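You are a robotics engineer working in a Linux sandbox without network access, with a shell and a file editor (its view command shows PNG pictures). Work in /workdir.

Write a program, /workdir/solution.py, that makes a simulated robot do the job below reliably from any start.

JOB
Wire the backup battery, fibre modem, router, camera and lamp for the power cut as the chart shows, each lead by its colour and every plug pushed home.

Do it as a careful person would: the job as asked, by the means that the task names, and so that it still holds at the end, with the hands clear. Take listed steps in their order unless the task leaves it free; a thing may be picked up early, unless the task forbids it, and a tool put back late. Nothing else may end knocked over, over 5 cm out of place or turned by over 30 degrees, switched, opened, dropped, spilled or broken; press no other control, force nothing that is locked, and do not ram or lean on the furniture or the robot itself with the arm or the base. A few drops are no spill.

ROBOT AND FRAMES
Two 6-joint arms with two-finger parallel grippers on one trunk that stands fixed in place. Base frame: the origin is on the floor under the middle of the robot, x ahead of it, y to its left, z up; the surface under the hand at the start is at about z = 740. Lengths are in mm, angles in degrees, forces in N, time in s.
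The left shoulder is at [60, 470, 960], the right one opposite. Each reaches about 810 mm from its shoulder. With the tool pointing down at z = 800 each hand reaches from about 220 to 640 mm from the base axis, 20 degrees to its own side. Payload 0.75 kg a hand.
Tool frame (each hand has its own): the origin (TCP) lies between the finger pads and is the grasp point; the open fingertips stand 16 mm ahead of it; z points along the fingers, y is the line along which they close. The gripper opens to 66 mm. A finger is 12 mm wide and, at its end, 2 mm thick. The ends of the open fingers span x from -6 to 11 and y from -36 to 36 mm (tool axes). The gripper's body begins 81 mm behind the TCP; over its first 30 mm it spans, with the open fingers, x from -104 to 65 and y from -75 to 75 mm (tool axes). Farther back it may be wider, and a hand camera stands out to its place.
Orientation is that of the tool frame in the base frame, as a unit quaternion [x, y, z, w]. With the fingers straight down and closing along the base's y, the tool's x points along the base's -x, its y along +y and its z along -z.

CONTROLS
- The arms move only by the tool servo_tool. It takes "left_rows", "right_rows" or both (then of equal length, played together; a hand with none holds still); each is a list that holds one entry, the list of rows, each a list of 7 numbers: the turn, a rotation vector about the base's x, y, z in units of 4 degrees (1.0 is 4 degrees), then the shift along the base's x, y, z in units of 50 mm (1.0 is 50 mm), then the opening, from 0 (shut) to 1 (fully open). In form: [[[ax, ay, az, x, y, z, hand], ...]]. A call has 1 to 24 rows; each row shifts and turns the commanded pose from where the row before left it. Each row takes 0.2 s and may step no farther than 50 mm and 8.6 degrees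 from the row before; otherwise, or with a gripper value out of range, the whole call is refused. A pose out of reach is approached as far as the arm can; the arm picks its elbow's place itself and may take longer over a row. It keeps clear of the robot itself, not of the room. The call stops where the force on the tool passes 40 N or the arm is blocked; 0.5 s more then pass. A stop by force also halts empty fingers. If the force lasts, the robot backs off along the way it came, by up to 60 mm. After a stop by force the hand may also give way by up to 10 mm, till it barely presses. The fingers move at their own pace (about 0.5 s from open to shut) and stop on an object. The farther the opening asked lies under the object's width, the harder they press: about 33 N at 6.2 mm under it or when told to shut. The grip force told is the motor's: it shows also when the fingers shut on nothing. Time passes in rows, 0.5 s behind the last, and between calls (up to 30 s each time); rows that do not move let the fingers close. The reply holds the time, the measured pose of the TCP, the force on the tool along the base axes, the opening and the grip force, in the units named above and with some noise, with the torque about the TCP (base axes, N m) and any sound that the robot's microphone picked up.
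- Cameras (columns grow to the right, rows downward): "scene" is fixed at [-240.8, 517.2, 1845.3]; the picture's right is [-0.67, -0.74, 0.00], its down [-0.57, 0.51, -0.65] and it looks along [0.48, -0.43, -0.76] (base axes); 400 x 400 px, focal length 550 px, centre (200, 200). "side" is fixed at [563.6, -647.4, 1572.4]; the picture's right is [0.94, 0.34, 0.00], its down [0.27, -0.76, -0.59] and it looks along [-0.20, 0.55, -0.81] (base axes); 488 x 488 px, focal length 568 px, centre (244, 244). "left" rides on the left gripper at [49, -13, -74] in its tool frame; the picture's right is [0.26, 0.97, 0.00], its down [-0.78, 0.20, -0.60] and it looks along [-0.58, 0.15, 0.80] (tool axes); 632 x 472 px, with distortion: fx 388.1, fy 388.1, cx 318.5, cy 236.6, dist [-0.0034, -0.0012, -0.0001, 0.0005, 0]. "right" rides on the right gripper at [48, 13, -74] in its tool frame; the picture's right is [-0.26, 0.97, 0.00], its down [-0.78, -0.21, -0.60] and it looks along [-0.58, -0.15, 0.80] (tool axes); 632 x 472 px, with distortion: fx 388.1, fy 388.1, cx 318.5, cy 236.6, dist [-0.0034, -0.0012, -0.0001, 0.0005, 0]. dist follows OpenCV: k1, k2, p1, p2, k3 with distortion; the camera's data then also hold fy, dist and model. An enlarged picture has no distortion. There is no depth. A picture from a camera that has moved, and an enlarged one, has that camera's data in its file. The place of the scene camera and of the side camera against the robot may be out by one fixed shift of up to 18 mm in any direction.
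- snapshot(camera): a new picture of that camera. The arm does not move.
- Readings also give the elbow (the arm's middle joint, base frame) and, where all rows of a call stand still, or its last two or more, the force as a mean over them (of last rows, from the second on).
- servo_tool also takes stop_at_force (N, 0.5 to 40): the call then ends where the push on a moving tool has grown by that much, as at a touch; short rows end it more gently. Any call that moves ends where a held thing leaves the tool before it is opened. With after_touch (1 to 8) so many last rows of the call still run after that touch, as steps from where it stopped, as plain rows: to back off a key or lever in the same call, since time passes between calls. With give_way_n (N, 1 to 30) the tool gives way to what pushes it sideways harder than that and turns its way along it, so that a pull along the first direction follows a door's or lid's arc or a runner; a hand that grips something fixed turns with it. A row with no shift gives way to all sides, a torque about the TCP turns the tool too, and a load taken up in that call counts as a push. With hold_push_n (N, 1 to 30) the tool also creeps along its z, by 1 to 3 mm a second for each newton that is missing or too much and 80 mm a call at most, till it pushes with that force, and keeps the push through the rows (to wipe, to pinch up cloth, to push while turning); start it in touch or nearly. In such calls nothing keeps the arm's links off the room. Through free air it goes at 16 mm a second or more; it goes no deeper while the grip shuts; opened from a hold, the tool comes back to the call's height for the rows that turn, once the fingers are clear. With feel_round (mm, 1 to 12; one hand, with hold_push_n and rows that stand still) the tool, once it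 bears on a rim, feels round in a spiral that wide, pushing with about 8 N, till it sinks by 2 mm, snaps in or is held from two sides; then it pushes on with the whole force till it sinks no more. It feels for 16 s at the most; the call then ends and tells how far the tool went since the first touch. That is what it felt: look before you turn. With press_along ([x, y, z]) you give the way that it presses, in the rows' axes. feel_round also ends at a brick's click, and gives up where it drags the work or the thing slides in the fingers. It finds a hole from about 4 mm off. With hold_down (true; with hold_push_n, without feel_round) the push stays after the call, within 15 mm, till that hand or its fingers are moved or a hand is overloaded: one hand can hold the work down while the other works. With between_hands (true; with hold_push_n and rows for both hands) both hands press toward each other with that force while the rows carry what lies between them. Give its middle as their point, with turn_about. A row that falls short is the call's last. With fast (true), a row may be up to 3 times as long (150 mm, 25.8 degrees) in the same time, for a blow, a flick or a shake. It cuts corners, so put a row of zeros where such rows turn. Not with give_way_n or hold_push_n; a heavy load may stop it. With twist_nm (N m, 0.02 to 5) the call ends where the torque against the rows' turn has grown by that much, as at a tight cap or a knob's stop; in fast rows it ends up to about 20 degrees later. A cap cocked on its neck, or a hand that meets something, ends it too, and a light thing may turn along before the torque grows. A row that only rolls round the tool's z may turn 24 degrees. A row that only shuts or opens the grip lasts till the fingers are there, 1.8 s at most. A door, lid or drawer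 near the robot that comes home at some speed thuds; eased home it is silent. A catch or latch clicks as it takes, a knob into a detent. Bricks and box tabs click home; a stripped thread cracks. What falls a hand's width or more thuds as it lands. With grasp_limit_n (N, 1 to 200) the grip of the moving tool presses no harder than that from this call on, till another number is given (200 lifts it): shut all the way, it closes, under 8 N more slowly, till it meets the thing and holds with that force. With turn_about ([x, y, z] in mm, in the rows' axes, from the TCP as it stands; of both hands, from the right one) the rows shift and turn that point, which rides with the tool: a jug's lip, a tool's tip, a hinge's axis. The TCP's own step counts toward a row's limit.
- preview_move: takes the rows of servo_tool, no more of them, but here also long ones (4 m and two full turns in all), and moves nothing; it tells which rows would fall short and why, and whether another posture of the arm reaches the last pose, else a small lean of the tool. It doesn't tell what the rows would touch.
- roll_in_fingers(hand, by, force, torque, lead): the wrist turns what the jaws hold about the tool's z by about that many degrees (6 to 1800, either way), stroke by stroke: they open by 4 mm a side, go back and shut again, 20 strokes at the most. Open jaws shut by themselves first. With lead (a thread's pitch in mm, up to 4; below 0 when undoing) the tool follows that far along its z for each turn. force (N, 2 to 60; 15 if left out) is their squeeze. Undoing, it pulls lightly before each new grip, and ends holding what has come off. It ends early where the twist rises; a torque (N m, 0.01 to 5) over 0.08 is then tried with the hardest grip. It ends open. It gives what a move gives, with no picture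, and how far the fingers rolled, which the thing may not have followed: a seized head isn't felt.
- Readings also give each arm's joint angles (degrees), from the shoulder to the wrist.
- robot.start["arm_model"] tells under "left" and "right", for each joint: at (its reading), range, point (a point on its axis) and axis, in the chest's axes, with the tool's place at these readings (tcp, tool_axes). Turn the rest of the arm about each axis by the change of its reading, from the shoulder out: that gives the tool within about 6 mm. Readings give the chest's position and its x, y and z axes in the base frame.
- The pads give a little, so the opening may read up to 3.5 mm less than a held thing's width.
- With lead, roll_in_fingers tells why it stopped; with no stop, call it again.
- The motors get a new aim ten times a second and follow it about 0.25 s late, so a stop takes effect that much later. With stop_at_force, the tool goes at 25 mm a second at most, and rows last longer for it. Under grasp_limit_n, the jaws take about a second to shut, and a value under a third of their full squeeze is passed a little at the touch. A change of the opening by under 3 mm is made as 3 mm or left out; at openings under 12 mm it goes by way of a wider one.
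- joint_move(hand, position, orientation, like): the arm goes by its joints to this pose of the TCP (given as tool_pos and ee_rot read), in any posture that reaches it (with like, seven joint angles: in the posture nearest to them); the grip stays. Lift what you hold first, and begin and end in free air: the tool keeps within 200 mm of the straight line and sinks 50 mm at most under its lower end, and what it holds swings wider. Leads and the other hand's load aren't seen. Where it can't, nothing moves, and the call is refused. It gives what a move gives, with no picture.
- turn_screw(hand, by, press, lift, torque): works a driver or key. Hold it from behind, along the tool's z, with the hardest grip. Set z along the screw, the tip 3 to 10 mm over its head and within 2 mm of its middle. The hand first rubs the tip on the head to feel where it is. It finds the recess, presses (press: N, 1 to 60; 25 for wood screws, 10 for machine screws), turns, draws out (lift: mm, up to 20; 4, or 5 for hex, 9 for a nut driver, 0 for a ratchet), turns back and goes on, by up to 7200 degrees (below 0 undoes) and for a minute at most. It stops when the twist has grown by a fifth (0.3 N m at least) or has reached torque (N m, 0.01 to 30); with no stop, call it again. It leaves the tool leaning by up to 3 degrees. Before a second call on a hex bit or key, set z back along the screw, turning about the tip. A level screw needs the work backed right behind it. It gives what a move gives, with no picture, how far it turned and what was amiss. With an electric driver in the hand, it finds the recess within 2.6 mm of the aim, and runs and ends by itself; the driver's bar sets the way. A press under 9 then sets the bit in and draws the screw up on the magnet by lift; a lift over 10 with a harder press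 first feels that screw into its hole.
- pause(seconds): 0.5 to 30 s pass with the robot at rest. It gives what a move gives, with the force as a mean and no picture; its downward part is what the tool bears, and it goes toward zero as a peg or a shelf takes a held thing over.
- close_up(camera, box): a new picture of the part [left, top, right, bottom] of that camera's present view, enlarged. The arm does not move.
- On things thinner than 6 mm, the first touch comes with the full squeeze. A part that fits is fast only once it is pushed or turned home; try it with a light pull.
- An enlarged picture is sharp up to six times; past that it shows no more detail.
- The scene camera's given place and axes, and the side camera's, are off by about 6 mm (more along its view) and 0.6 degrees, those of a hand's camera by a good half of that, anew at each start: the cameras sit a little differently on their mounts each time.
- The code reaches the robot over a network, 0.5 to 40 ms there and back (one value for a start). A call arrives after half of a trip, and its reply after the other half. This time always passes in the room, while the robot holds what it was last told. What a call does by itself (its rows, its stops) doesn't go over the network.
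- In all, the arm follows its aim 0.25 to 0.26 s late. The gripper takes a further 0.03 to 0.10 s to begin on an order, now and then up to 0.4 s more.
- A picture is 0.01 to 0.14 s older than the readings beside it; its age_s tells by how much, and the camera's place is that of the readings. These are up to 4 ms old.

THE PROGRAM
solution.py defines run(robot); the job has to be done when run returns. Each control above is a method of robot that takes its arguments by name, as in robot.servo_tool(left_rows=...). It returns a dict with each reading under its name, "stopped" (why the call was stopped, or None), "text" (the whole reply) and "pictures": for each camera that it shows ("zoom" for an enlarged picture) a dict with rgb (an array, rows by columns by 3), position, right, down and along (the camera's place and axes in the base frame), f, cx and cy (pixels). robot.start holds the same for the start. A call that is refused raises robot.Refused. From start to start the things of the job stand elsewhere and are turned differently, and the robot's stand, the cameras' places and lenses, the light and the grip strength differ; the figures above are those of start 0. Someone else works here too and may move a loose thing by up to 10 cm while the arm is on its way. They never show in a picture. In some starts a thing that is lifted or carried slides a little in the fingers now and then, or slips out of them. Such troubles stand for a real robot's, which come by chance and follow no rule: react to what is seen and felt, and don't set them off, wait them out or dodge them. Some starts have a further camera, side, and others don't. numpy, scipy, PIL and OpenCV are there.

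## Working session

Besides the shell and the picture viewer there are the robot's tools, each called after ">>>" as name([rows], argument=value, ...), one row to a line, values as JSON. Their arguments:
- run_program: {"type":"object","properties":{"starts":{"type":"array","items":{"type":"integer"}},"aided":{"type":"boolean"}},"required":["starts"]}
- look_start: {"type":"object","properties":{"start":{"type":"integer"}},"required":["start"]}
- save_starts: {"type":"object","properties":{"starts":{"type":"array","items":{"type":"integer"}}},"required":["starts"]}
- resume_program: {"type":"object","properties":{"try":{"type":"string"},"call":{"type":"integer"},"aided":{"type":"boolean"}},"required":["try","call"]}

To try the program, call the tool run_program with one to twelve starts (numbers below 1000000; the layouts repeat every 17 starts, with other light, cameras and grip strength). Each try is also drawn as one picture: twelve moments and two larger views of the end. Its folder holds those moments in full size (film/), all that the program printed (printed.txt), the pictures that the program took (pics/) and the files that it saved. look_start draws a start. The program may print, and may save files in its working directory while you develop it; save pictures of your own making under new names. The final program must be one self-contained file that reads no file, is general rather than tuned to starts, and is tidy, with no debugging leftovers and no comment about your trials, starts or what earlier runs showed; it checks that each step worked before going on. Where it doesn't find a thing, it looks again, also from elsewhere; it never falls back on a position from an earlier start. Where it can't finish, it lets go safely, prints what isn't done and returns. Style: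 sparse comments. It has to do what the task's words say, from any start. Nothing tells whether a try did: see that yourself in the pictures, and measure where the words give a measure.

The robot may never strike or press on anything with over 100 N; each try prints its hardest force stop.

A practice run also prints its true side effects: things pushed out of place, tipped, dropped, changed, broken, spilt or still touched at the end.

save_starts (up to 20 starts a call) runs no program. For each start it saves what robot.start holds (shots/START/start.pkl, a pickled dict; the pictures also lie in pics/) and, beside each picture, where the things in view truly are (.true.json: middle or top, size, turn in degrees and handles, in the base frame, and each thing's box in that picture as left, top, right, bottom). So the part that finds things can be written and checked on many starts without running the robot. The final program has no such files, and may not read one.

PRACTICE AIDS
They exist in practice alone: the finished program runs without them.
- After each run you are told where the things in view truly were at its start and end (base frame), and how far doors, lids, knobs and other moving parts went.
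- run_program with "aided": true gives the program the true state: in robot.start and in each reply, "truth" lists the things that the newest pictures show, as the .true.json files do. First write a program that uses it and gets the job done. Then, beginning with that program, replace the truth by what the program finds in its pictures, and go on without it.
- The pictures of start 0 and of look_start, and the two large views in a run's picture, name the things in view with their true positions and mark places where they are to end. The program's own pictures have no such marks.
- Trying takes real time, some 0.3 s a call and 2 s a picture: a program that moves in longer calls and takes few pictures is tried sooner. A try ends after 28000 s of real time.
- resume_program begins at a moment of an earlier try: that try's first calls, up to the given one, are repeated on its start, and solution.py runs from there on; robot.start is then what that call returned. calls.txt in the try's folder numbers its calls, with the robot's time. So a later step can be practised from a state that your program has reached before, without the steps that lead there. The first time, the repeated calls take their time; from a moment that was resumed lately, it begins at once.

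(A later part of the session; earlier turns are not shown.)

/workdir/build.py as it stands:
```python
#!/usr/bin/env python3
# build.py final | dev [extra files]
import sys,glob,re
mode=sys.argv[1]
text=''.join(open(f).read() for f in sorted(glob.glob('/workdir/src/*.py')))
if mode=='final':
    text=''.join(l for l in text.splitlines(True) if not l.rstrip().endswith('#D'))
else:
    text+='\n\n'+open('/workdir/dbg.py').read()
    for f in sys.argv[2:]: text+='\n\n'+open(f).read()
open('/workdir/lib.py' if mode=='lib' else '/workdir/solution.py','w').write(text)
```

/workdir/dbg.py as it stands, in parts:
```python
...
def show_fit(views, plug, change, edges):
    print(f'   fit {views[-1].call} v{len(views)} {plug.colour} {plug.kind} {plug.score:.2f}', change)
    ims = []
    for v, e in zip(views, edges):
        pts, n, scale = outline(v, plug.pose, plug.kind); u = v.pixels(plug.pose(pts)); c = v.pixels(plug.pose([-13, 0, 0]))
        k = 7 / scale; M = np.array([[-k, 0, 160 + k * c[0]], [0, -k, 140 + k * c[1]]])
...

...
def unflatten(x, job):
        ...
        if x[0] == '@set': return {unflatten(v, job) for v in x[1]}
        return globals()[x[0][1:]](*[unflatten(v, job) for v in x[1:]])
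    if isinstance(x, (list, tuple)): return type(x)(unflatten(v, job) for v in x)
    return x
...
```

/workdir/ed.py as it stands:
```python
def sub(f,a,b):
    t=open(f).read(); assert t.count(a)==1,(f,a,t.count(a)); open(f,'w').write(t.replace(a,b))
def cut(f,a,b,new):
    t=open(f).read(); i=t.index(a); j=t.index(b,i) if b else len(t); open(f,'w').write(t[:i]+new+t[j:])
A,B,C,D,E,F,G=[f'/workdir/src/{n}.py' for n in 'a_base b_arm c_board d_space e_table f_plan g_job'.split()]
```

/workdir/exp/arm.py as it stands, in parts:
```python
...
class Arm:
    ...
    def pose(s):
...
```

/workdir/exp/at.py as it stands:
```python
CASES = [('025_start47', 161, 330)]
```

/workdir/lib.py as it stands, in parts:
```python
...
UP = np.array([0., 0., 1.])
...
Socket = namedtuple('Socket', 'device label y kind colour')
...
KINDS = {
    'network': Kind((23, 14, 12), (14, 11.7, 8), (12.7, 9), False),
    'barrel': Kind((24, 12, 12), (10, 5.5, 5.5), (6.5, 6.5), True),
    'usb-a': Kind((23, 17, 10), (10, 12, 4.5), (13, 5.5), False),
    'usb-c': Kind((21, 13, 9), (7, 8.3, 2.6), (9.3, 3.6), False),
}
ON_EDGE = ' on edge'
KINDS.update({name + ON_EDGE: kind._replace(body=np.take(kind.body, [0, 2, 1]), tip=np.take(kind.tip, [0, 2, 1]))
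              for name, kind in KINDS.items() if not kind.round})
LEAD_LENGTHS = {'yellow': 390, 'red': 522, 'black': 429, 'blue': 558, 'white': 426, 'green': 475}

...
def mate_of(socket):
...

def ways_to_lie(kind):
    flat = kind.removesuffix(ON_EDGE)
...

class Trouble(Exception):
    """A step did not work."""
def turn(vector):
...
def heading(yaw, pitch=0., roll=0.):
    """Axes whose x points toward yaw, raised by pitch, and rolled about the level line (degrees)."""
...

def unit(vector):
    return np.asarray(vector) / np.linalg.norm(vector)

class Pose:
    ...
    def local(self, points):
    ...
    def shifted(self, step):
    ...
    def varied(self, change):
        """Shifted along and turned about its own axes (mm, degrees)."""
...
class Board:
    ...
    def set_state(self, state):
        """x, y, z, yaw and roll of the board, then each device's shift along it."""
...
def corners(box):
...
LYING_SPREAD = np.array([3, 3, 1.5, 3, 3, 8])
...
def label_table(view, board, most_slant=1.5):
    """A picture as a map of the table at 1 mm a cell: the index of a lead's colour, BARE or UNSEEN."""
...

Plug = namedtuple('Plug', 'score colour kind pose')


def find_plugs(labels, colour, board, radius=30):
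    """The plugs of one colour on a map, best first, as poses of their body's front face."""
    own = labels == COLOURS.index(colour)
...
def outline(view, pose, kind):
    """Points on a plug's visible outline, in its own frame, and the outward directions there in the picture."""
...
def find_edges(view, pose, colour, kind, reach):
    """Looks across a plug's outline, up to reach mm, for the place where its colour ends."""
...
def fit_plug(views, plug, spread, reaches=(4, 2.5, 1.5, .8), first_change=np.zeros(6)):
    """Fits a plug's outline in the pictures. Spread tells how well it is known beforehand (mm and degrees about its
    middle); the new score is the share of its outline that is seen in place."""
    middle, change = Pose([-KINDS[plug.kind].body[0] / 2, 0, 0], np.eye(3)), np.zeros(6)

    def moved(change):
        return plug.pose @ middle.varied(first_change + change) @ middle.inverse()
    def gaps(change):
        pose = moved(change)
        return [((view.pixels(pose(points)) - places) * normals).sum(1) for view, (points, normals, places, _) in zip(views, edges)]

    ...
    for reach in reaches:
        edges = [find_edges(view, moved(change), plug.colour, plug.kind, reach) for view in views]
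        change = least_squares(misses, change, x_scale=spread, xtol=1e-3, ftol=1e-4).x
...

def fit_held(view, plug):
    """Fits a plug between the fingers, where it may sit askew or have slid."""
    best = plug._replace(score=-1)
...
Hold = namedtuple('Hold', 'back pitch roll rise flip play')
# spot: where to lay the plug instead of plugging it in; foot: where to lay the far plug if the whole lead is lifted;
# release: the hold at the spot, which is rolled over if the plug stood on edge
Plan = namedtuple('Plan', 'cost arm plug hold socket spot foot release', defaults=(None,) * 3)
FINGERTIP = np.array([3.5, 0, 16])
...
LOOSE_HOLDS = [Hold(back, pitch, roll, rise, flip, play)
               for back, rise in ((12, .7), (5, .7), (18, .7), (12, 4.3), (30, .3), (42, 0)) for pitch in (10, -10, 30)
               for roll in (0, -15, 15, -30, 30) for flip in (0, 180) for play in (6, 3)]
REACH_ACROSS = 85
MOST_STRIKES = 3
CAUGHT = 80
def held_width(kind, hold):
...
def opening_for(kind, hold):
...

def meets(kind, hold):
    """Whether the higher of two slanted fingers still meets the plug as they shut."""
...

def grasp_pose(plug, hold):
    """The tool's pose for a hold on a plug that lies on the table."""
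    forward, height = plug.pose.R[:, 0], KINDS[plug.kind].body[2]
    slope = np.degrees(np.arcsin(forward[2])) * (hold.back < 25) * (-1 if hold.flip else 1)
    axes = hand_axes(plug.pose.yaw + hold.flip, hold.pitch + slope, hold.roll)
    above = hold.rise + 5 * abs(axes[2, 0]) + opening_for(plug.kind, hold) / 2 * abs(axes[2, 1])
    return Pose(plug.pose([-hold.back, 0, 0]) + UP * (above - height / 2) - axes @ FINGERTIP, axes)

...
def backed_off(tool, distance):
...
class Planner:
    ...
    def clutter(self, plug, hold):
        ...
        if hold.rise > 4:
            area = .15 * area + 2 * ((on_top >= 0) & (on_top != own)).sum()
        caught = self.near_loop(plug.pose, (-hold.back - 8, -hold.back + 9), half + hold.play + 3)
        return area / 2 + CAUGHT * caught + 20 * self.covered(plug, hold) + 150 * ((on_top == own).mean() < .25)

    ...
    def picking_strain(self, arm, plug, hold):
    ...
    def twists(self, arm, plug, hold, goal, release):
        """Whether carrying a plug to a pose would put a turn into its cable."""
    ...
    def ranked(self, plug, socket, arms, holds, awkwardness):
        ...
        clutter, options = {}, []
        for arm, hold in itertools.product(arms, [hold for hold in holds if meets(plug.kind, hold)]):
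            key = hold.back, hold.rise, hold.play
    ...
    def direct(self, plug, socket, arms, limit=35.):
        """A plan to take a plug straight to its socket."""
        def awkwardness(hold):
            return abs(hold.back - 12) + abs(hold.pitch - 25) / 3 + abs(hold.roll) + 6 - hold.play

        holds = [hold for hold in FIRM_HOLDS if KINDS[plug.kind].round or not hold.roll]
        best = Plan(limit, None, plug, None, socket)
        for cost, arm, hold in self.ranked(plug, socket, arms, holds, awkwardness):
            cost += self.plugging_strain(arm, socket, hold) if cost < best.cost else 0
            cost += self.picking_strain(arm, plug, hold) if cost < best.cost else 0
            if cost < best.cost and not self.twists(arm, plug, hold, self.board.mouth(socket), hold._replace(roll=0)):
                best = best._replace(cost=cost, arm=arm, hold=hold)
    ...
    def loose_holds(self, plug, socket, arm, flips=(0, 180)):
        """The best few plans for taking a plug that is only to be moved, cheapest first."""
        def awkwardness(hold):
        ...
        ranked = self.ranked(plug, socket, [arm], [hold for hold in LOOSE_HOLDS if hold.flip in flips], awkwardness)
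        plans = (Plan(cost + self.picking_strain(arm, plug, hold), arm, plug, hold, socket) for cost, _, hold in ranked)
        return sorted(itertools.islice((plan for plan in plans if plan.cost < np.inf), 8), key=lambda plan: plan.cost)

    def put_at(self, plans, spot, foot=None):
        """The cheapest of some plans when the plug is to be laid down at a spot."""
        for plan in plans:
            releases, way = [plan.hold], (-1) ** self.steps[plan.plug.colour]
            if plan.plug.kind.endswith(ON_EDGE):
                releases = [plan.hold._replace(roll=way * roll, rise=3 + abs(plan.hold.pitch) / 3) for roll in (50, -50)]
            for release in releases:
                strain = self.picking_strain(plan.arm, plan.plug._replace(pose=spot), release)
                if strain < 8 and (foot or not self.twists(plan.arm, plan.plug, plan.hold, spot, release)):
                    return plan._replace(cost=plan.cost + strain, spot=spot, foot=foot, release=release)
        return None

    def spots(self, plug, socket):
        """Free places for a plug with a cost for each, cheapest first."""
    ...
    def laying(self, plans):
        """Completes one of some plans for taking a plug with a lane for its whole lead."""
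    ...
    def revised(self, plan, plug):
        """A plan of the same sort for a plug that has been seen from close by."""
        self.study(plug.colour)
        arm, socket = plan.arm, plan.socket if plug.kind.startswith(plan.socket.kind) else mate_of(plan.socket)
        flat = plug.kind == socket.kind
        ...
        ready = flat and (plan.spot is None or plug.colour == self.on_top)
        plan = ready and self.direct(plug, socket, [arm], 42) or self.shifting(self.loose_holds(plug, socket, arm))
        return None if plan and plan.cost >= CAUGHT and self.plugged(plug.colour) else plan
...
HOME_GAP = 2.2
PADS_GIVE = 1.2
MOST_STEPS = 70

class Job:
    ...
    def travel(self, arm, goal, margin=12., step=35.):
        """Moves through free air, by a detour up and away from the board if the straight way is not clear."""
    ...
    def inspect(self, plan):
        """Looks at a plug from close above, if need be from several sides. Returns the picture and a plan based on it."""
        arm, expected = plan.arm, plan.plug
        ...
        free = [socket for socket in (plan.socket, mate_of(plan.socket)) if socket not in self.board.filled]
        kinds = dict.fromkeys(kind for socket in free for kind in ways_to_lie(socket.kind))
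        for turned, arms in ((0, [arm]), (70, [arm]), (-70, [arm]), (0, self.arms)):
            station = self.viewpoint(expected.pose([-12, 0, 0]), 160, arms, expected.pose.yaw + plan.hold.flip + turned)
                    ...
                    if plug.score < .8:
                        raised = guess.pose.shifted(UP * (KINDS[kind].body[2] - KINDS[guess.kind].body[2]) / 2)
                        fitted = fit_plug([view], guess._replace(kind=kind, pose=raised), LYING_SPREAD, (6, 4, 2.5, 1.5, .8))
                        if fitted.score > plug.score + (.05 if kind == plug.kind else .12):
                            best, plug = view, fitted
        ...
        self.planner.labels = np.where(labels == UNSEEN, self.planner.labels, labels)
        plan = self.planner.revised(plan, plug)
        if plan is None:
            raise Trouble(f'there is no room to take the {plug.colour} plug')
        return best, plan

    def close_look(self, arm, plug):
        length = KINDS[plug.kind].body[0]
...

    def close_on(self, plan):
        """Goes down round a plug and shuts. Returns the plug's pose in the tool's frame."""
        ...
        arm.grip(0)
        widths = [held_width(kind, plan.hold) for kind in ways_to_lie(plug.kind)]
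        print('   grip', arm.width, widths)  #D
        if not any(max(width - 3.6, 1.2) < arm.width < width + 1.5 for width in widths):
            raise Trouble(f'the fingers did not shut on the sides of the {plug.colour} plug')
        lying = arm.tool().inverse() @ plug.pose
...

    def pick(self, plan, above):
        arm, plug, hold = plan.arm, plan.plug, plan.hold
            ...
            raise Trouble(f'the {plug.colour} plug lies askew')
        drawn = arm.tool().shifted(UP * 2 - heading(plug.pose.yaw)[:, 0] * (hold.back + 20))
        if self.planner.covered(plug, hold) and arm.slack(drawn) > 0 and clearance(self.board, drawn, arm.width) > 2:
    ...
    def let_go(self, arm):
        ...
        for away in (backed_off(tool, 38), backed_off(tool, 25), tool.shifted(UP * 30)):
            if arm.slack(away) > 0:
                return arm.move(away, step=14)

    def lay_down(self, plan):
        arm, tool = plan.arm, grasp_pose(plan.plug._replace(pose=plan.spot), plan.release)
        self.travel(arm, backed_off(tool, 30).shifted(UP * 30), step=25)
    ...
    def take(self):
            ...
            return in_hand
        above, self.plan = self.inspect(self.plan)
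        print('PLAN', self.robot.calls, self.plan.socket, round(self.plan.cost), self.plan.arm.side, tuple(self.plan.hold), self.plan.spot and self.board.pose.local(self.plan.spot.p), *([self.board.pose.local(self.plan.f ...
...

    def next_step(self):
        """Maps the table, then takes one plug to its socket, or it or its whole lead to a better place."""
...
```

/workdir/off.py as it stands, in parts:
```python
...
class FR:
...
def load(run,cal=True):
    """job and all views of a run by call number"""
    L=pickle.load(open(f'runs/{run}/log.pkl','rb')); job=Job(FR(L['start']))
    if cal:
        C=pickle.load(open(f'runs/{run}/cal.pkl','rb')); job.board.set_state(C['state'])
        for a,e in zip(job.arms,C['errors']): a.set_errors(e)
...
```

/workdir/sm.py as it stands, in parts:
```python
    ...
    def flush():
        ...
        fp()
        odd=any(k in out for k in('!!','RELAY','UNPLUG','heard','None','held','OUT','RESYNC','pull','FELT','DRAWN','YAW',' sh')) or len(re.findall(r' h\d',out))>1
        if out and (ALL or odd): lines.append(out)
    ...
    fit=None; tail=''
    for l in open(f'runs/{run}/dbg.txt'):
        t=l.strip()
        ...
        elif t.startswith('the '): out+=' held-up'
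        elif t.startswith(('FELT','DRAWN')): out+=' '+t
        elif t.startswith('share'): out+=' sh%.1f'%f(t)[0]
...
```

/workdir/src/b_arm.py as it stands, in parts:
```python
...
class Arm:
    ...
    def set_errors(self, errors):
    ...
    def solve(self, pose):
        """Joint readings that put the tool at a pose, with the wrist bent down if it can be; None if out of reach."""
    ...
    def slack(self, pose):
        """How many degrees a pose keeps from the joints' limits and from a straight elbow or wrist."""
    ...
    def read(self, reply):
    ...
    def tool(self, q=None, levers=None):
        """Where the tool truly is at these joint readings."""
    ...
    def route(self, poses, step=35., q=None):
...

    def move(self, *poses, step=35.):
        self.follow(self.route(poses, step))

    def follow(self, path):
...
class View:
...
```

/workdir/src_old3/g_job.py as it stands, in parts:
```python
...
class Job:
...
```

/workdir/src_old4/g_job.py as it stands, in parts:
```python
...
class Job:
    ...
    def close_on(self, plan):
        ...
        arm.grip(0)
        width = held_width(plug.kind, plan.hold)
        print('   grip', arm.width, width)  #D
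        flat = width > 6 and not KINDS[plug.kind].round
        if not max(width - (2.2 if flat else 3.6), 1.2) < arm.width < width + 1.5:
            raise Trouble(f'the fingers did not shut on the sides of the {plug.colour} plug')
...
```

```bash
cd /workdir && python3 - <<'EOF'
from ed import *
cut(A, "ON_EDGE = ", "LEAD_LENGTHS", "")
cut(A, "def ways_to_lie", "class Trouble", "")
sub(A, '''def unit(vector):
''', '''def folded(roll):
    """A roll within 90 degrees either way; a plug looks the same after half a turn."""
    return (roll + 90) % 180 - 90


def unit(vector):
''')
sub(E, '''Plug = namedtuple('Plug', 'score colour kind pose')
''', '''# pose: at the body's front face, with x along the plug; roll: how far the plug is rolled about that x from lying flat
Plug = namedtuple('Plug', 'score colour kind pose roll', defaults=(0.,))


def height_of(plug):
    _, width, height = KINDS[plug.kind].body
    return width * abs(np.sin(np.radians(plug.roll))) + height * abs(np.cos(np.radians(plug.roll)))


def resting(plug, **changes):
    """A plug of another kind or roll in the same place on the table."""
    other = plug._replace(**changes)
    return other._replace(pose=plug.pose.shifted(UP * (height_of(other) - height_of(plug)) / 2))
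''')
sub(E, '''"""The plugs of one colour on a map, best first, as poses of their body's front face."""''', '''"""The plugs of one colour on a map, best first."""''')
sub(E, '''    middle, change = Pose([-KINDS[plug.kind].body[0] / 2, 0, 0], np.eye(3)), np.zeros(6)
''', '''    middle, change = Pose([-KINDS[plug.kind].body[0] / 2, 0, 0], np.eye(3)), np.zeros(6)
    roll = Pose(np.zeros(3), heading(0, 0, plug.roll))
''')
sub(E, '''        pose = moved(change)
        return [''', '''        pose = moved(change) @ roll
        return [''')
sub(E, "find_edges(view, moved(change), plug.colour", "find_edges(view, moved(change) @ roll, plug.colour")
sub(E, '''def fit_held(view, plug):
''', '''def fit_lying(views, plug, spread, reaches):
    """Fits a plug on the table; if that goes badly, also as rolled over in other ways."""
    def fit(guess):
        if KINDS[guess.kind].round:
            return fit_plug(views, guess, spread, reaches)
        fitted = fit_plug(views, guess, np.r_[spread[:3], 4 if abs(guess.roll) < 10 else 12, spread[4:]], reaches)
        tilt = np.degrees(np.arctan2(*fitted.pose.R[2, 1:]))
        return fitted._replace(pose=fitted.pose.varied(np.r_[0, 0, 0, -tilt, 0, 0]), roll=folded(guess.roll + tilt))

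    best = fit(plug)
    for roll in (0, 90, 40, -40):
        if best.score < .8 and not KINDS[plug.kind].round and abs(folded(roll - plug.roll)) > 15:
            other = fit(resting(plug, roll=roll))
            best = other if other.score > best.score + (.15 if roll else 0) else best
    return best


def fit_held(view, plug):
''')
sub('/workdir/dbg.py', "pts, n, scale = outline(v, plug.pose, plug.kind); u = v.pixels(plug.pose(pts))", "P = plug.pose @ Pose(np.zeros(3), heading(0, 0, plug.roll)); pts, n, scale = outline(v, P, plug.kind); u = v.pixels(P(pts))")
sub('/workdir/dbg.py', "{plug.kind} {plug.score:.2f}', change)", "{plug.kind} {plug.score:.2f}', change, round(plug.roll))")
sub('/workdir/dbg.py', "        return globals()[x[0][1:]](*[unflatten(v, job) for v in x[1:]])", "        return globals()[x[0][1:]](*[unflatten(v, job) for v in x[1:]])\n    if isinstance(x, str): return x.removesuffix(' on edge')")
EOF
./build.py lib; cat > t41.py <<'EOF'
from off import *
import glob,re,io,contextlib
lib.show_fit=lambda *a:None
# two-view roll fits on recorded picks
for run in sys.argv[1:]:
    job,V,L=load(run); lines=open(f'runs/{run}/dbg.txt').read().split('\n'); out=[]
    for i,l in enumerate(lines):
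        m=re.match(r"PLAN (\d+) Socket.*kind='([\w-]+)', colour='(\w+)'",l)
        if not m or 'UNPLUG' in l or m[2]=='barrel': continue
        n=int(m[1]); nxt=lines[i+1].split()
        if not nxt or nxt[0]!='fit' or nxt[2]!='v2': continue
        close=V[int(nxt[1])]; g=[x for x in lines[i+1:i+6] if x.startswith('   grip')]
        prev=[]; j=i-1
        while lines[j].startswith('   fit'): w=lines[j].replace(' on edge','E').split(); prev.append((float(w[5]),int(w[1]))); j-=1
        above=V[max(prev)[1]]
        found=find_plugs(label_table(above,job.board,2.5),m[3],job.board)
        if not found: out.append(f'{n}:nf'); continue
        tip=close.tool(FINGERTIP); guess=min(found,key=lambda p:np.linalg.norm(p.pose.p-tip)); guess=resting(guess,kind=m[2])
        p1=fit_lying([above],guess,LYING_SPREAD,(6,4,2.5,1.5,.8))
        p2=fit_lying([above,close],p1,np.array([2,2,2,4,5,4]),(4,2.5,1.5,.8))
        w=float(g[0].split()[1]) if g else -1
        normal=abs(w-KINDS[m[2]].body[1]+1.15)<.35
        s=f'{n}{m[3][0]}:{p1.score:.2f}/{p1.roll:.0f}>{p2.score:.2f}/{p2.roll:.0f} g{w}'
        out.append(s if not(normal and abs(p1.roll)<8 and abs(p2.roll)<8) else '.')
    print(run,' | '.join(out).replace('. | ','.'),flush=True)
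EOF
(python3 t41.py 029_start39 029_start40 029_start41 029_start42 029_start43 026_start47 > v/o1.txt 2>&1 &  python3 t41.py 029_start44 025_start47 025_start45 025_start36 025_start34 025_start38 025_start46 > v/o2.txt 2>&1; wait); cat v/o1.txt v/o2.txt
```

```text
Shell command timed out.
Tool interaction exceeded 880.0 seconds.
```

```bash

```

```text
(no output)
```

```bash
cd /workdir; pkill -f t41.py; cat v/o1.txt v/o2.txt; free -m; ls -la runs/029_start39/log.pkl
```

```text
029_start39 93w:1.00/1>0.62/1 g2.8 | ...........1116b:0.76/88>0.56/89 g10.8 | 1157b:0.63/5>0.76/89 g1.8 | 1197b:0.69/-2>0.62/78 g-1 | 1217b:0.64/-2>0.65/80 g-1 | 1237b:0.63/-3>0.58/82 g-1 | 1259b:0.72/4>0.56/-83 g-1 | 1303b:0.65/-2>0.65/80 g1.4 | 1350b:0.75/0>0.88/-89 g10.8 | 1389b:0.83/-89>0.87/-89 g10.8 | .1487b:0.78/-8>0.83/-89 g10.8 | 1525b:0.88/-89>0.84/-89 g10.8 | 1563b:0.89/-89>0.60/90 g10.8 | 1655b:0.72/0>0.82/90 g10.8 | 1692b:0.72/-1>0.82/89 g10.8 | 1729b:0.72/0>0.82/89 g10.8 | 1766b:0.76/7>0.47/5 g10.8 | 1804b:0.52/-0>0.85/89 g10.8 | 1842b:0.70/7>0.81/87 g10.8 | 1880b:0.83/87>0.82/89 g10.8 | 1918b:0.76/87>0.84/89 g10.8 | 1956b:0.70/7>0.88/88 g10.8 | 1994b:0.87/87>0.87/87 g10.8 | 2032b:0.71/0>0.83/89 g10.8 | 2071b:0.90/71>0.54/74 g-1 | 2091b:0.77/8>0.81/89 g10.8 | 2128b:0.74/1>0.83/89 g10.8 | 2165b:0.73/1>0.77/89 g10.8 | 2202b:0.72/-0>0.83/88 g10.8 | 2239b:0.72/-1>0.39/1 g-1 | 2259b:0.88/58>0.84/60 g-1 | 2279b:0.86/58>0.88/59 g5.9 | .2389b:0.90/-89>0.89/-89 g10.5
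029_start44 .145w:0.86/1>0.76/2 g16.6 | .......
025_start47 86w:0.78/1>0.74/0 g0.0 | 116w:0.98/-1>0.80/2 g2.7 | 171w:0.93/-89>0.82/-89 g-1 | 222w:0.79/-88>0.84/-89 g7.8 | 260w:0.93/-89>0.74/-88 g-1 | 358w:0.84/-88>0.80/-89 g7.8 | 488w:0.69/6>0.31/10 g8.9 | 597w:0.92/-89>0.84/-89 g-1 | 624w:0.83/-88>0.79/-88 g7.8 | 734w:0.93/-89>0.72/-89 g-1 | .......1312b:0.85/1>0.79/1 g5.7 | .....
               total        used        free      shared  buff/cache   available
Mem:            3984         321        3719          13         134        3662
Swap:              0           0           0
-rw-r--r-- 1 agent agent 203272949 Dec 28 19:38 runs/029_start39/log.pkl
```

```bash
cd /workdir && python3 - <<'EOF'
from ed import *
sub(E, "if best.score < .8 and not KINDS[plug.kind].round and", "if best.score < .7 and not KINDS[plug.kind].round and")
sub(F, "# release: the hold at the spot, which is rolled over if the plug stood on edge\n", "# release: the hold at the spot, which is rolled so that a tipped plug comes to lie flat\n")
sub(F, '''REACH_ACROSS = 85
''', '''BOOT_HOLDS = [Hold(30, pitch, roll, .3, 0, play) for pitch in (10, -10, 30) for roll in (0, -20, 20, -30, 30, -40, 40) for play in (6, 3)]
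ASKEW, TIPPED, MOST_ROLL = 12, 35, 45
REACH_ACROSS = 85
''')
cut(F, "def meets(kind, hold):", "def grasp_pose", '''def meets(plug, hold):
    """Whether the higher of two slanted fingers still meets the plug as they shut."""
    height, width = height_of(plug), held_width(plug.kind, hold)
    return hold.rise + (width + hold.play) * abs(np.sin(np.radians(hold.roll))) < min(height, (height + width) / 2, 10) - 2.5


''')
sub(F, "    forward, height = plug.pose.R[:, 0], KINDS[plug.kind].body[2]\n", "    forward = plug.pose.R[:, 0]\n")
sub(F, "UP * (above - height / 2) - axes @ FINGERTIP", "UP * (above - height_of(plug) / 2) - axes @ FINGERTIP")
sub(F, "if meets(plug.kind, hold)]", "if meets(plug, hold)]")
sub(F, '''        return area / 2 + CAUGHT''', '''        return area + CAUGHT''')
sub(F, "            area = .15 * area + 2 * ((on_top", "            area = .1 * area + ((on_top")
cut(F, "        def awkwardness(hold):\n            return (abs(hold.back - 12) / 3", "        plans = (Plan(cost + self.picking_strain", '''        def awkwardness(hold):
            return (abs(hold.back - 12) / 3 + abs(hold.pitch - 15) / 8 + abs(hold.roll) / 4 + hold.rise * 2 + hold.flip / 30
                    + 6 - hold.play)

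        holds = [hold for hold in LOOSE_HOLDS if hold.flip in flips]
        if abs(plug.roll) > TIPPED:
            holds = [hold for hold in BOOT_HOLDS if abs(folded(hold.roll - plug.roll)) < MOST_ROLL + 12]
        ranked = self.ranked(plug, socket, [arm], holds, awkwardness)
''')
cut(F, "    def put_at(self, plans", "    def spots(self", '''    def put_at(self, plans, spot, foot=None):
        """The cheapest of some plans when the plug is to be laid down at a spot."""
        for plan in plans:
            release, laid = plan.hold, plan.plug._replace(pose=spot, roll=0)
            if abs(plan.plug.roll) > TIPPED:
                roll = np.clip(folded(plan.hold.roll - plan.plug.roll), -MOST_ROLL, MOST_ROLL)
                release = plan.hold._replace(roll=roll, rise=2 + abs(plan.hold.pitch) / 8, play=3)
            strain = self.picking_strain(plan.arm, laid, release)
            if strain < 8 and (foot or not self.twists(plan.arm, plan.plug, plan.hold, spot, release)):
                return plan._replace(cost=plan.cost + strain, spot=spot, foot=foot, release=release)
        return None

''')
cut(F, "        arm, socket = plan.arm, plan.socket if plug.kind.startswith", "        plan = ready and self.direct", '''        arm, socket = plan.arm, plan.socket if plug.kind == plan.socket.kind else mate_of(plan.socket)
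        if (plan.foot or socket != plan.socket) and abs(plug.roll) <= TIPPED:
            return self.laying(self.loose_holds(plug, socket, arm, [0]))
        ready = abs(plug.roll) < ASKEW and (plan.spot is None or plug.colour == self.on_top)
''')
sub(G, "PADS_GIVE = 1.2\n", "")
sub(G, "        kinds = dict.fromkeys(kind for socket in free for kind in ways_to_lie(socket.kind))\n", "        kinds = dict.fromkeys(socket.kind for socket in free)\n")
sub(G, '''                        raised = guess.pose.shifted(UP * (KINDS[kind].body[2] - KINDS[guess.kind].body[2]) / 2)
                        fitted = fit_plug([view], guess._replace(kind=kind, pose=raised), LYING_SPREAD, (6, 4, 2.5, 1.5, .8))
''', '''                        fitted = fit_lying([view], resting(guess, kind=kind), LYING_SPREAD, (6, 4, 2.5, 1.5, .8))
''')
sub(G, '''        plan = self.planner.revised(plan, plug)
        if plan is None:
            raise Trouble(f'there is no room to take the {plug.colour} plug')
        return best, plan
''', '''        return best, plug

    def revise(self, plug):
        plan = self.planner.revised(self.plan, plug)
        if plan is None:
            raise Trouble(f'there is no room to take the {plug.colour} plug')
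        self.plan = plan
        print('PLAN', self.robot.calls, self.plan.socket, round(self.plan.cost), self.plan.arm.side, tuple(self.plan.hold), self.plan.spot and self.board.pose.local(self.plan.spot.p), *([self.board.pose.local(self.plan.foot.p), 'LAY'] if self.plan.foot else []))  #D
        if abs(plug.roll) > ASKEW: print('   ROLL', round(plug.roll), plan.release and round(plan.release.roll))  #D
''')
sub(G, "Returns the picture and a plan based on it.", "Returns the picture and the plug.")
cut(G, "    def close_look(self", "    def close_on", '''    def hover(self, plan, above):
        """Brings the open fingers over a plug and measures it from there as well."""
        arm, plug = plan.arm, plan.plug
        arm.opening = opening_for(plug.kind, plan.hold)
        self.travel(arm, backed_off(grasp_pose(plug, plan.hold), 30))
        close = arm.zoom(plug.pose(corners((-KINDS[plug.kind].body[0] - 14, 12, -13, 13, -10, 10))))
        views, doubt = ([above, close], 2) if above.arm is arm else ([close], .7)
        plug = fit_lying(views, plug, np.array([2, 2, doubt, 4, 5, 4]), (4, 2.5, 1.5, .8))
        if plug.score < .25:
            raise Trouble(f'the {plug.colour} plug is not where it was')
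        return plug

''')
sub(G, '''        widths = [held_width(kind, plan.hold) for kind in ways_to_lie(plug.kind)]
        print('   grip', arm.width, widths)  #D
        if not any(max(width - 3.6, 1.2) < arm.width < width + 1.5 for width in widths):
''', '''        width = held_width(plug.kind, plan.hold)
        print('   grip', arm.width, width)  #D
        if not max(width - 2.9, 1.2) < arm.width < width + 1.5:
''')
cut(G, "    def pick(self, plan, above):", "        drawn = arm.tool()", '''    def pick(self, plan):
        arm, plug, hold = plan.arm, plan.plug, plan.hold
        in_hand = self.close_on(plan)
        print('   plug at', self.board.pose.local(plug.pose.p), 'in hand', in_hand.p)  #D
        if plan.spot is None and arm.width > held_width(plug.kind, hold):
            self.planner.strikes[plug.colour] = MOST_STRIKES
            raise Trouble(f'the {plug.colour} plug lies askew')
''')
sub(G, "grasp_pose(plan.plug._replace(pose=plan.spot), plan.release)", "grasp_pose(plan.plug._replace(pose=plan.spot, roll=0), plan.release)")
cut(G, "        above, self.plan = self.inspect(self.plan)", "    def next_step", '''        above, plug = self.inspect(self.plan)
        for _ in range(3):
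            self.revise(plug)
            plug = self.hover(self.plan, above)
            if abs(folded(plug.roll - self.plan.plug.roll)) < ASKEW:
                return self.pick(self.plan._replace(plug=plug))
        raise Trouble(f'it is not clear how the {plug.colour} plug lies')

''')
# posture guard
sub(B, '''    def move(self, *poses, step=35.):
        self.follow(self.route(poses, step))
''', '''    def handy(self, pose):
        """Whether a pose is in reach without the wrist swinging round."""
        q = self.solve(pose)
        return q is not None and np.abs(q - self.q).max() < np.radians(100)

    def move(self, *poses, step=35.):
        if not all(map(self.handy, poses)):
            raise Trouble(f'the {self.side} wrist would have to swing round')
        self.follow(self.route(poses, step))
''')
sub(G, "            if arm.slack(away) > 0:\n", "            if arm.handy(away) and arm.slack(away) > 0:\n")
sub('/workdir/sm.py', "('FELT','DRAWN')", "('ROLL','DRAWN')")
sub('/workdir/sm.py', "'FELT','DRAWN','YAW'", "'ROLL','DRAWN','YAW'")
EOF
./build.py lib; timeout 300 python3 t39.py 029_start39:1043,1348 029_start41:687 2>&1 | tail; grep -n "close_look\|KINDS\[.*body\[2\]" src/*.py | cut -c1-150; ls runs/029_start39/ck13*
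```

```text
39:1043 t1 red c25 l BAC 12,10,0,4.3,0,6 spot [-175.  -60.] -91
39:1348 t0 blue c19 r CAM 16,25,0,0.7,0,6
41:687 t1 black c54 r BAC 5,30,0,0.7,0,3 COVERED spot [-131.  130.] 80 foot [-120. -280.]
src/f_plan.py:137:        return self.board.pose @ Pose([x, y, KINDS[plug.kind].body[2] / 2], heading(yaw))
src/g_job.py:376:        top = strip(mouth.shifted(UP * KINDS[socket.kind].body[2] / 3), (-12, -2), (.5, 3))
runs/029_start39/ck1300.pkl
runs/029_start39/ck1348.pkl
runs/029_start39/ck137.pkl
runs/029_start39/ck1386.pkl
```

```bash
cd /workdir && echo "CASES = [('029_start39', 1348, 420), ('029_start39', 1043, 420), ('025_start47', 161, 260)]" > exp/at.py; ./build.py dev exp/at.py exp/cont.py
```

```text
(no output)
```

>>> resume_program(try="029_start39", call=1348)

```text
start 39: the program ran to its end; ended at 2900 s after 420 calls; force stops 1, the hardest at 40 N; side effects: none; picture: runs/030_start39/film.png
truly, at the start (base frame, mm): yellow lead middle [484.0, 171.0, 743.0]; yellow plug middle [472.0, 354.0, 746.0], turned 7.0 degrees; yellow plug middle [472.0, -13.0, 746.0], turned 176.0 degrees; white lead middle [500.0, -178.0, 743.0]; white plug middle [520.0, 23.0, 745.0], turned -9.0 degrees; white plug middle [484.0, -377.0, 744.0], turned 174.0 degrees; black lead middle [463.0, 121.0, 744.0]; black plug middle [433.0, 321.0, 746.0], turned 2.0 degrees; black plug middle [471.0, -79.0, 746.0], turned 170.0 degrees; green lead middle [431.0, -64.0, 743.0]; green plug middle [381.0, 157.0, 745.0], turned 12.0 degrees; green plug middle [471.0, -284.0, 744.0], turned -170.0 degrees; red lead middle [353.0, 31.0, 744.0]; red plug middle [356.0, 278.0, 746.0], turned -3.0 degrees; red plug middle [302.0, -207.0, 746.0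], turned 151.0 degrees; blue lead middle [326.0, -53.0, 743.0]
truly, at the end (base frame, mm): yellow lead middle [436.0, 321.0, 762.0]; yellow plug middle [529.0, 261.0, 780.0], turned -89.0 degrees; yellow plug middle [529.0, 398.0, 780.0], turned -90.0 degrees; white lead middle [431.0, -96.0, 759.0]; white plug middle [527.0, -8.0, 780.0], turned -90.0 degrees; white plug middle [527.0, -183.0, 779.0], turned -90.0 degrees; black lead middle [428.0, 126.0, 760.0]; black plug middle [526.0, 38.0, 780.0], turned -91.0 degrees; black plug middle [528.0, 215.0, 780.0], turned -90.0 degrees; green lead middle [423.0, -161.0, 757.0]; green plug middle [527.0, -54.0, 780.0], turned -90.0 degrees; green plug middle [527.0, -278.0, 780.0], turned -91.0 degrees; red lead middle [415.0, 218.0, 758.0]; red plug middle [527.0, 352.0, 780.0], turned -90.0 degrees; red plug middle [526.0, 84.0, 780.0], turned -90.0 degrees; blue lead middle [377.0, 113.0, 752.0]
```

```bash
cd /workdir; python3 sm.py -a 030 | cut -c1-170 | head -40
```

```text
== 030_start39 B'BB'B'B~B'B'B'B'B~B'B'B'B'B'B' t683 calls 1769 
   1366 CAM blu c46 r 30,-10,40,0.3,0,3 RELAY i89 ROLL -89 -45 !! 1367 the right arm was held up: out of reach
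    RESYNC
   1387 ROU blu c22 l 16,25,0;6 i73
   1389 ROU blu c32 l 30,-10,30,0.3,0,6 RELAY i50 ROLL 85 -45 p70 g13.3 !! 1399 the fingers did not shut on the sides of the blue plug
   1418 CAM blu c59 r 30,-10,40,0.3,0,3 RELAY i86 ROLL -89 -45 p69 g4.5
   1456 CAM blu c55 r 12,30,0;6 LAY i73
   1458 CAM blu c52 r 30,-10,40,0.3,0,3 RELAY i82 ROLL -90 -45
   1461 CAM blu c39 r 30,-10,20,0.3,0,6 RELAY i71 ROLL 69 -45 !! 1463 it is not clear how the blue plug lies
   1481 CAM blu c62 r 30,-10,40,0.3,0,3 RELAY i83 ROLL -89 -45 p68 g8.4 !! 1492 the fingers did not shut on the sides of the blue plug
   1513 CAM blu c66 r 30,10,40,0.3,0,3 RELAY i90 ROLL -89 -45 p69 g5.2 !! 1525 the right arm was held up: stopped in row 15 (right hand)
    RESYNC
   1545 ROU blu c70 l 12,30,0;6 LAY i81 p82 g12.9
   1592 ROU blu c51 l 30,-10,40,0.3,0,3 RELAY i79 ROLL 88 -45 p45 g0.0 !! 1602 the fingers did not shut on the sides of the blue plug
   1622 ROU blu c58 l 30,-10,40,0.3,0,3 RELAY i80 ROLL 88 -45 p45 g0.0 !! 1632 the fingers did not shut on the sides of the blue plug
   1652 ROU blu c69 l 30,10,30,0.3,0,6 RELAY i77 ROLL 64 -34 p78 g5.6
   1692 CAM blu c41 l 30,30,-40,0.3,0,3 RELAY i75 ROLL -88 45 p67 g4.5
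   1730 ROU blu c71 l 30,-10,40,0.3,0,3 RELAY i78 ROLL 89 -45 p44 g0.0 !! 1740 the fingers did not shut on the sides of the blue plug
   1759 CAM blu c60 r 30,30,30,0.3,0,6 RELAY i79 ROLL 52 -22
   File "solution.py", line 1736, in call
   if self.calls > CALL_CAP: raise RuntimeError('call cap')
   RuntimeError: call cap
```

```bash
cd /workdir; python3 mp.py 3 0.5 030_start39:0,1,2,3,4,5,6,7,8,9,10,11 && cp v/a.png v/c.png; python3 gp.py 030_start39 5 0.4 1387-1392 1418-1421 1456-1464 1481-1484 1592-1595 1622-1625 1652-1655 1692-1695; python3 -c "
import cv2,numpy as np
a,c=cv2.imread('v/a.png'),cv2.imread('v/c.png'); w=max(a.shape[1],c.shape[1]); f=lambda i:np.pad(i,((0,0),(0,w-i.shape[1]),(0,0))); cv2.imwrite('v/a.png',np.vstack([f(c),f(a)]))"; grep "at grasp\|grip \|NOTE\|plug at" runs/030_start39/dbg.txt | cut -c1-230
```

```text
  NOTE 1367 2227.2 None ["right hand out of reach, approached as far as the arm can: row 9 (row 9: the arm can't take that pose from this posture; short by 8.0 mm and 4.0 degrees)"]
   at grasp [-0.27 -0.11 -2.76] [ 0.31 -0.08  0.13]
   grip 13.3 6
   at grasp [ 1.92  7.75 -0.04] [ 2.3  -1.67  0.38]
   grip 4.5 6
   plug at [-219.64 -133.21    6.09] in hand [-27.97  -0.     7.52]
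   at grasp [-1.67  6.03 -0.87] [ 1.95 -1.83 -0.34]
   grip 8.4 6
   at grasp [ 0.23 -0.19 -3.01] [0.11 0.01 0.18]
   grip 5.2 6
   plug at [-186.64 -281.48    7.18] in hand [-26.64  -0.    18.94]
  NOTE 1525 2487.2 stopped in row 15 (right hand): the held thing left the tool; the commanded pose is now the measured one ['stopped in row 15 (right hand): the held thing left the tool; the commanded pose is now the measured one
   at grasp [-0.11  0.19 -1.25] [-0.4  -0.11 -0.69]
   grip 12.9 14
   plug at [-244.29  200.77    8.79] in hand [-8.26 -0.   20.62]
   at grasp [ 2.79  1.09 -8.31] [-1.23 -1.    0.27]
   grip 0.0 6
   at grasp [ 2.98  0.8  -7.79] [-1.25 -1.    0.41]
   grip 0.0 6
   at grasp [-0.07 -1.09 -2.93] [0.1  0.07 0.16]
   grip 5.6 6
   plug at [-239.87  348.3    10.24] in hand [-26.81   0.    20.56]
   at grasp [-1.   -0.16 -0.4 ] [-0.51  0.08 -0.  ]
   grip 4.5 6
   plug at [-238.17 -116.78   10.36] in hand [-21.1   -0.    30.16]
   at grasp [ 2.82  1.06 -6.48] [-1.15 -0.84  0.75]
   grip 0.0 6
   at grasp [ 1.09  1.8  -1.35] [-0.18 -0.05  0.17]
```

View /workdir/v/a.png

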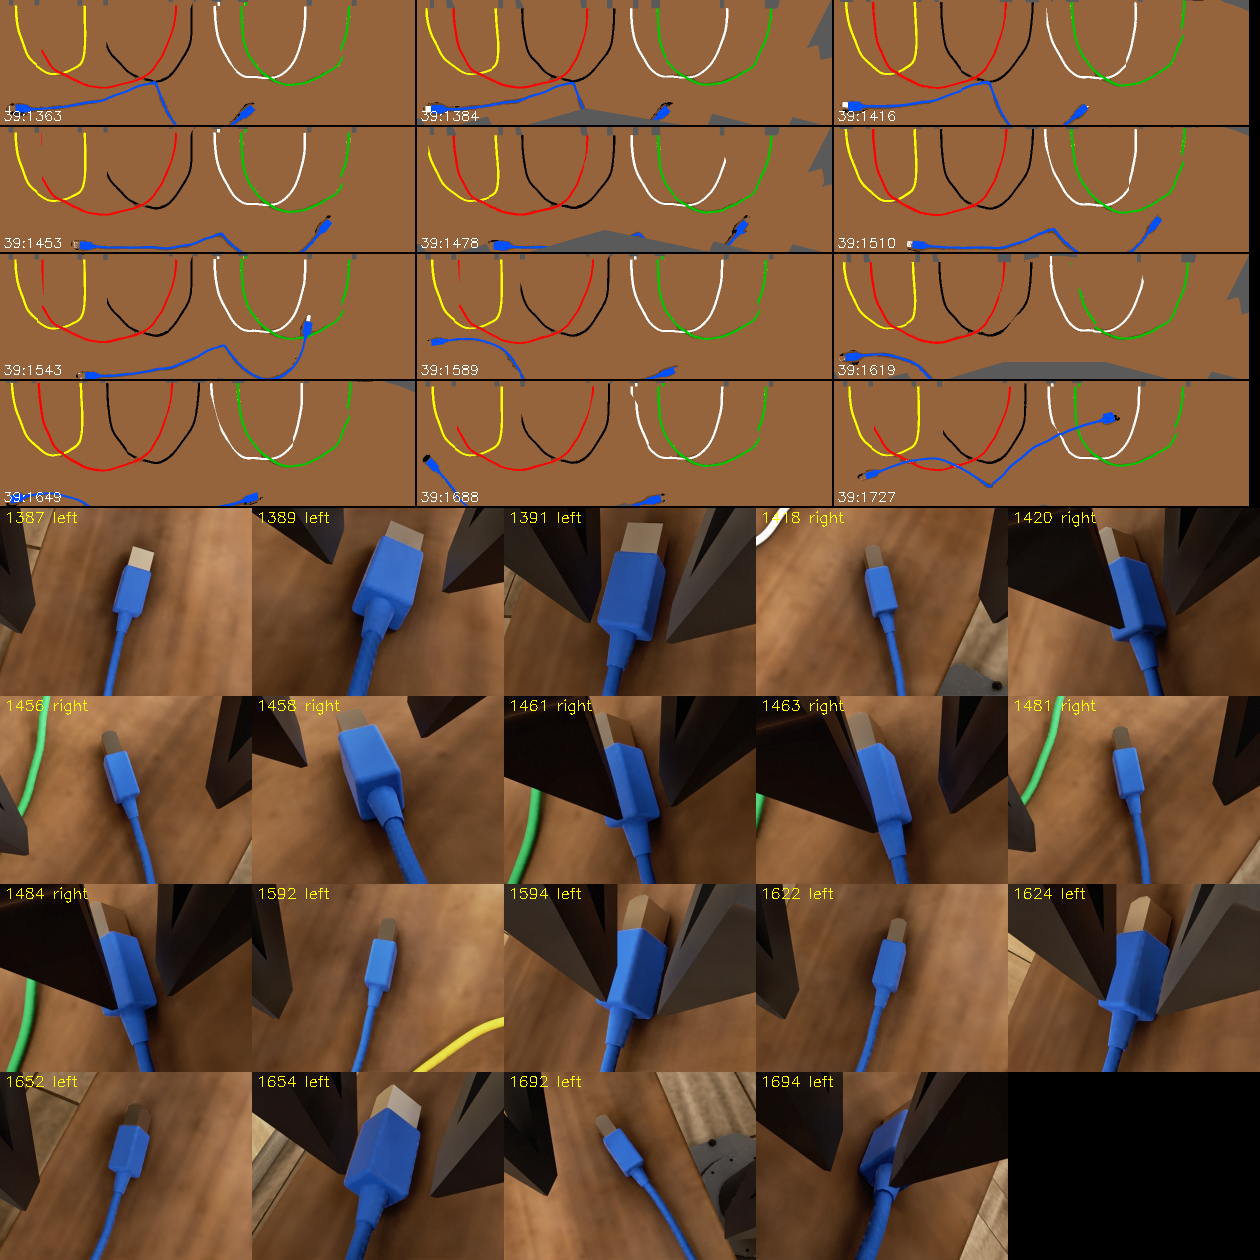

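```bash
cd /workdir && grep "fit 138[79] \|fit 1391" runs/030_start39/dbg.txt | cut -c1-150; python3 gf.py 030_start39:1389 >/dev/null
```

```text
   fit 1387 v1 blue network 0.72 [-1.22  0.34  0.64 -3.37 -0.37 -0.43] 0
   fit 1387 v1 blue network 0.73 [-0.27 -1.67  0.7  -3.35 -0.28 -0.42] 0
   fit 1389 v2 blue network 0.22 [-0.41 -0.19  1.65  0.89 -1.71 -0.25] -3
   fit 1389 v2 blue network 0.46 [-0.19 -0.79  0.86 -5.37 -0.73 -1.04] 90
   fit 1389 v2 blue network 0.50 [ -0.84  -0.55   0.57 -17.91  -0.95  -0.49] 40
   fit 1389 v2 blue network 0.44 [ -0.4   -0.47  -0.65 -14.22  -0.19  -0.52] -40
   fit 1391 v2 blue network 0.70 [-1.05  0.55  0.52 -8.2   2.52  1.07] 85
   fit 1391 v2 blue network 0.70 [-0.42  0.5   2.59 -1.76  1.54  0.93] 0
   fit 1391 v2 blue network 0.45 [-0.84 -0.35  0.67 16.92 -2.48 -1.35] 40
   fit 1391 v2 blue network 0.48 [-0.52 -0.34  0.65 18.47 -2.22 -1.26] -40
```

View /workdir/v/a.png

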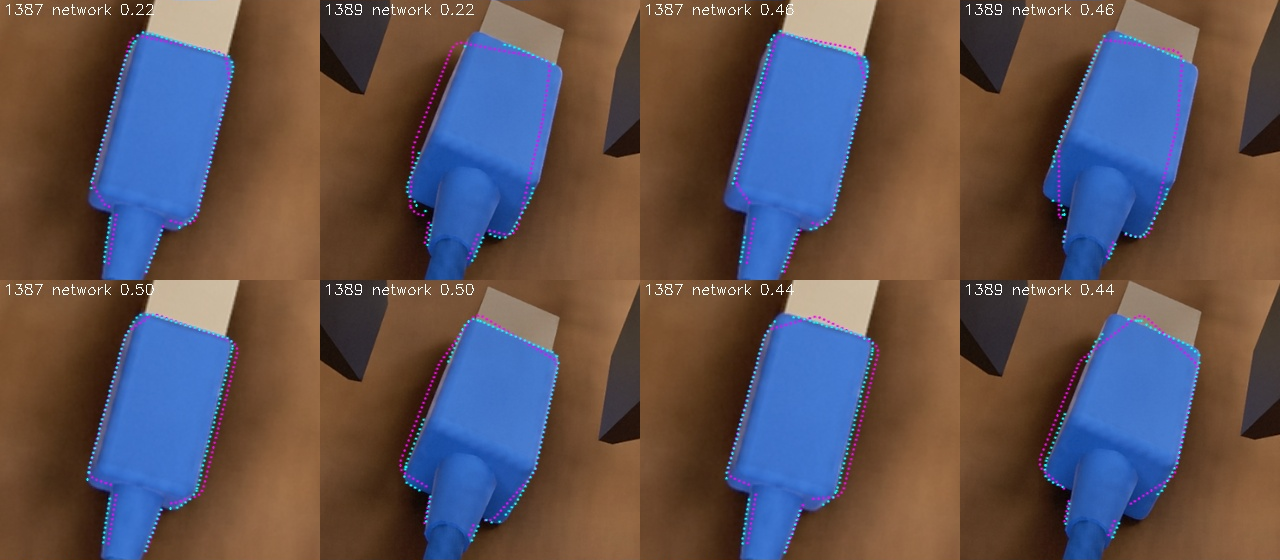

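```bash
cd /workdir && cat > t42.py <<'EOF'
from off import *
import re
lib.show_fit=lambda *a:None
def views(run,want):
    L=pickle.load(open(f'runs/{run}/log.pkl','rb')); base=run if os.path.exists(f'runs/{run}/cal.pkl') else '029_start39'
    job=Job(FR(L['start'] if base==run else pickle.load(open(f'runs/{base}/log.pkl','rb'))['start']))
    C=pickle.load(open(f'runs/{base}/cal.pkl','rb')); job.board.set_state(C['state'])
    for a,e in zip(job.arms,C['errors']): a.set_errors(e)
    V={}
    for n,name,kw,r in L['record']:
        if n in want:
            for a in job.arms: a.read(r)
            a=job.arms[kw['camera']=='right']; p=dict(r['pictures']['zoom']); p['rgb']=cv2.imdecode(p['png'],1); V[n]=View(a,p)
    return job,V
run=sys.argv[1]; lines=open(f'runs/{run}/dbg.txt').read().split('\n'); cases=[]
for i,l in enumerate(lines):
    m=re.match(r"PLAN (\d+) Socket.*kind='([\w-]+)', colour='(\w+)'",l)
    if not m or 'UNPLUG' in l or m[2]=='barrel': continue
    nxt=lines[i+1].split()
    if not nxt or nxt[0]!='fit' or nxt[2]!='v2': continue
    g=[x for x in lines[i+1:i+8] if x.startswith('   grip')]; prev=[]; j=i-1
    while lines[j].startswith('   fit'): w=lines[j].replace(' on edge','E').split(); prev.append((float(w[5]),int(w[1]))); j-=1
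    if prev: cases.append((int(m[1]),m[2],m[3],max(prev)[1],int(nxt[1]),float(g[0].split()[1]) if g else -1))
cases=cases[::int(sys.argv[2])]
job,V=views(run,{c for k in cases for c in k[3:5]}); out=[]
for n,kind,colour,a,c,w in cases:
    above,close=V[a],V[c]; found=find_plugs(label_table(above,job.board,2.5),colour,job.board)
    if not found: continue
    tip=close.tool(FINGERTIP); guess=resting(min(found,key=lambda p:np.linalg.norm(p.pose.p-tip)),kind=kind)
    p1=fit_plug([above],guess,LYING_SPREAD,(6,4,2.5,1.5,.8)); s=f'{n}{colour[0]} g{w}:'
    for roll in (0,90,40,-40):
        f=fit_plug([close],resting(p1,roll=roll),np.array([2,2,2,4 if roll==0 else 12,5,4]),(4,2.5,1.5,.8))
        s+=f' {f.score*100:.0f}/{folded(roll+np.degrees(np.arctan2(*f.pose.R[2,1:]))):.0f}'
    out.append(s)
print(run,' | '.join(out))
EOF
timeout 500 python3 t42.py 029_start39 1
```

```text
Traceback (most recent call last):
  File "/workdir/t42.py", line 25, in <module>
    job,V=views(run,{c for k in cases for c in k[3:5]}); out=[]
          ~~~~~^^^^^^^^^^^^^^^^^^^^^^^^^^^^^^^^^^^^^^^^
  File "/workdir/t42.py", line 12, in views
    for a in job.arms: a.read(r)
                       ~~~~~~^^^
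  File "/workdir/lib.py", line 221, in read
    q = np.radians(reply[self.side + '_joint angles'])[JOINTS]
                   ~~~~~^^^^^^^^^^^^^^^^^^^^^^^^^^^^^
KeyError: 'left_joint angles'
```

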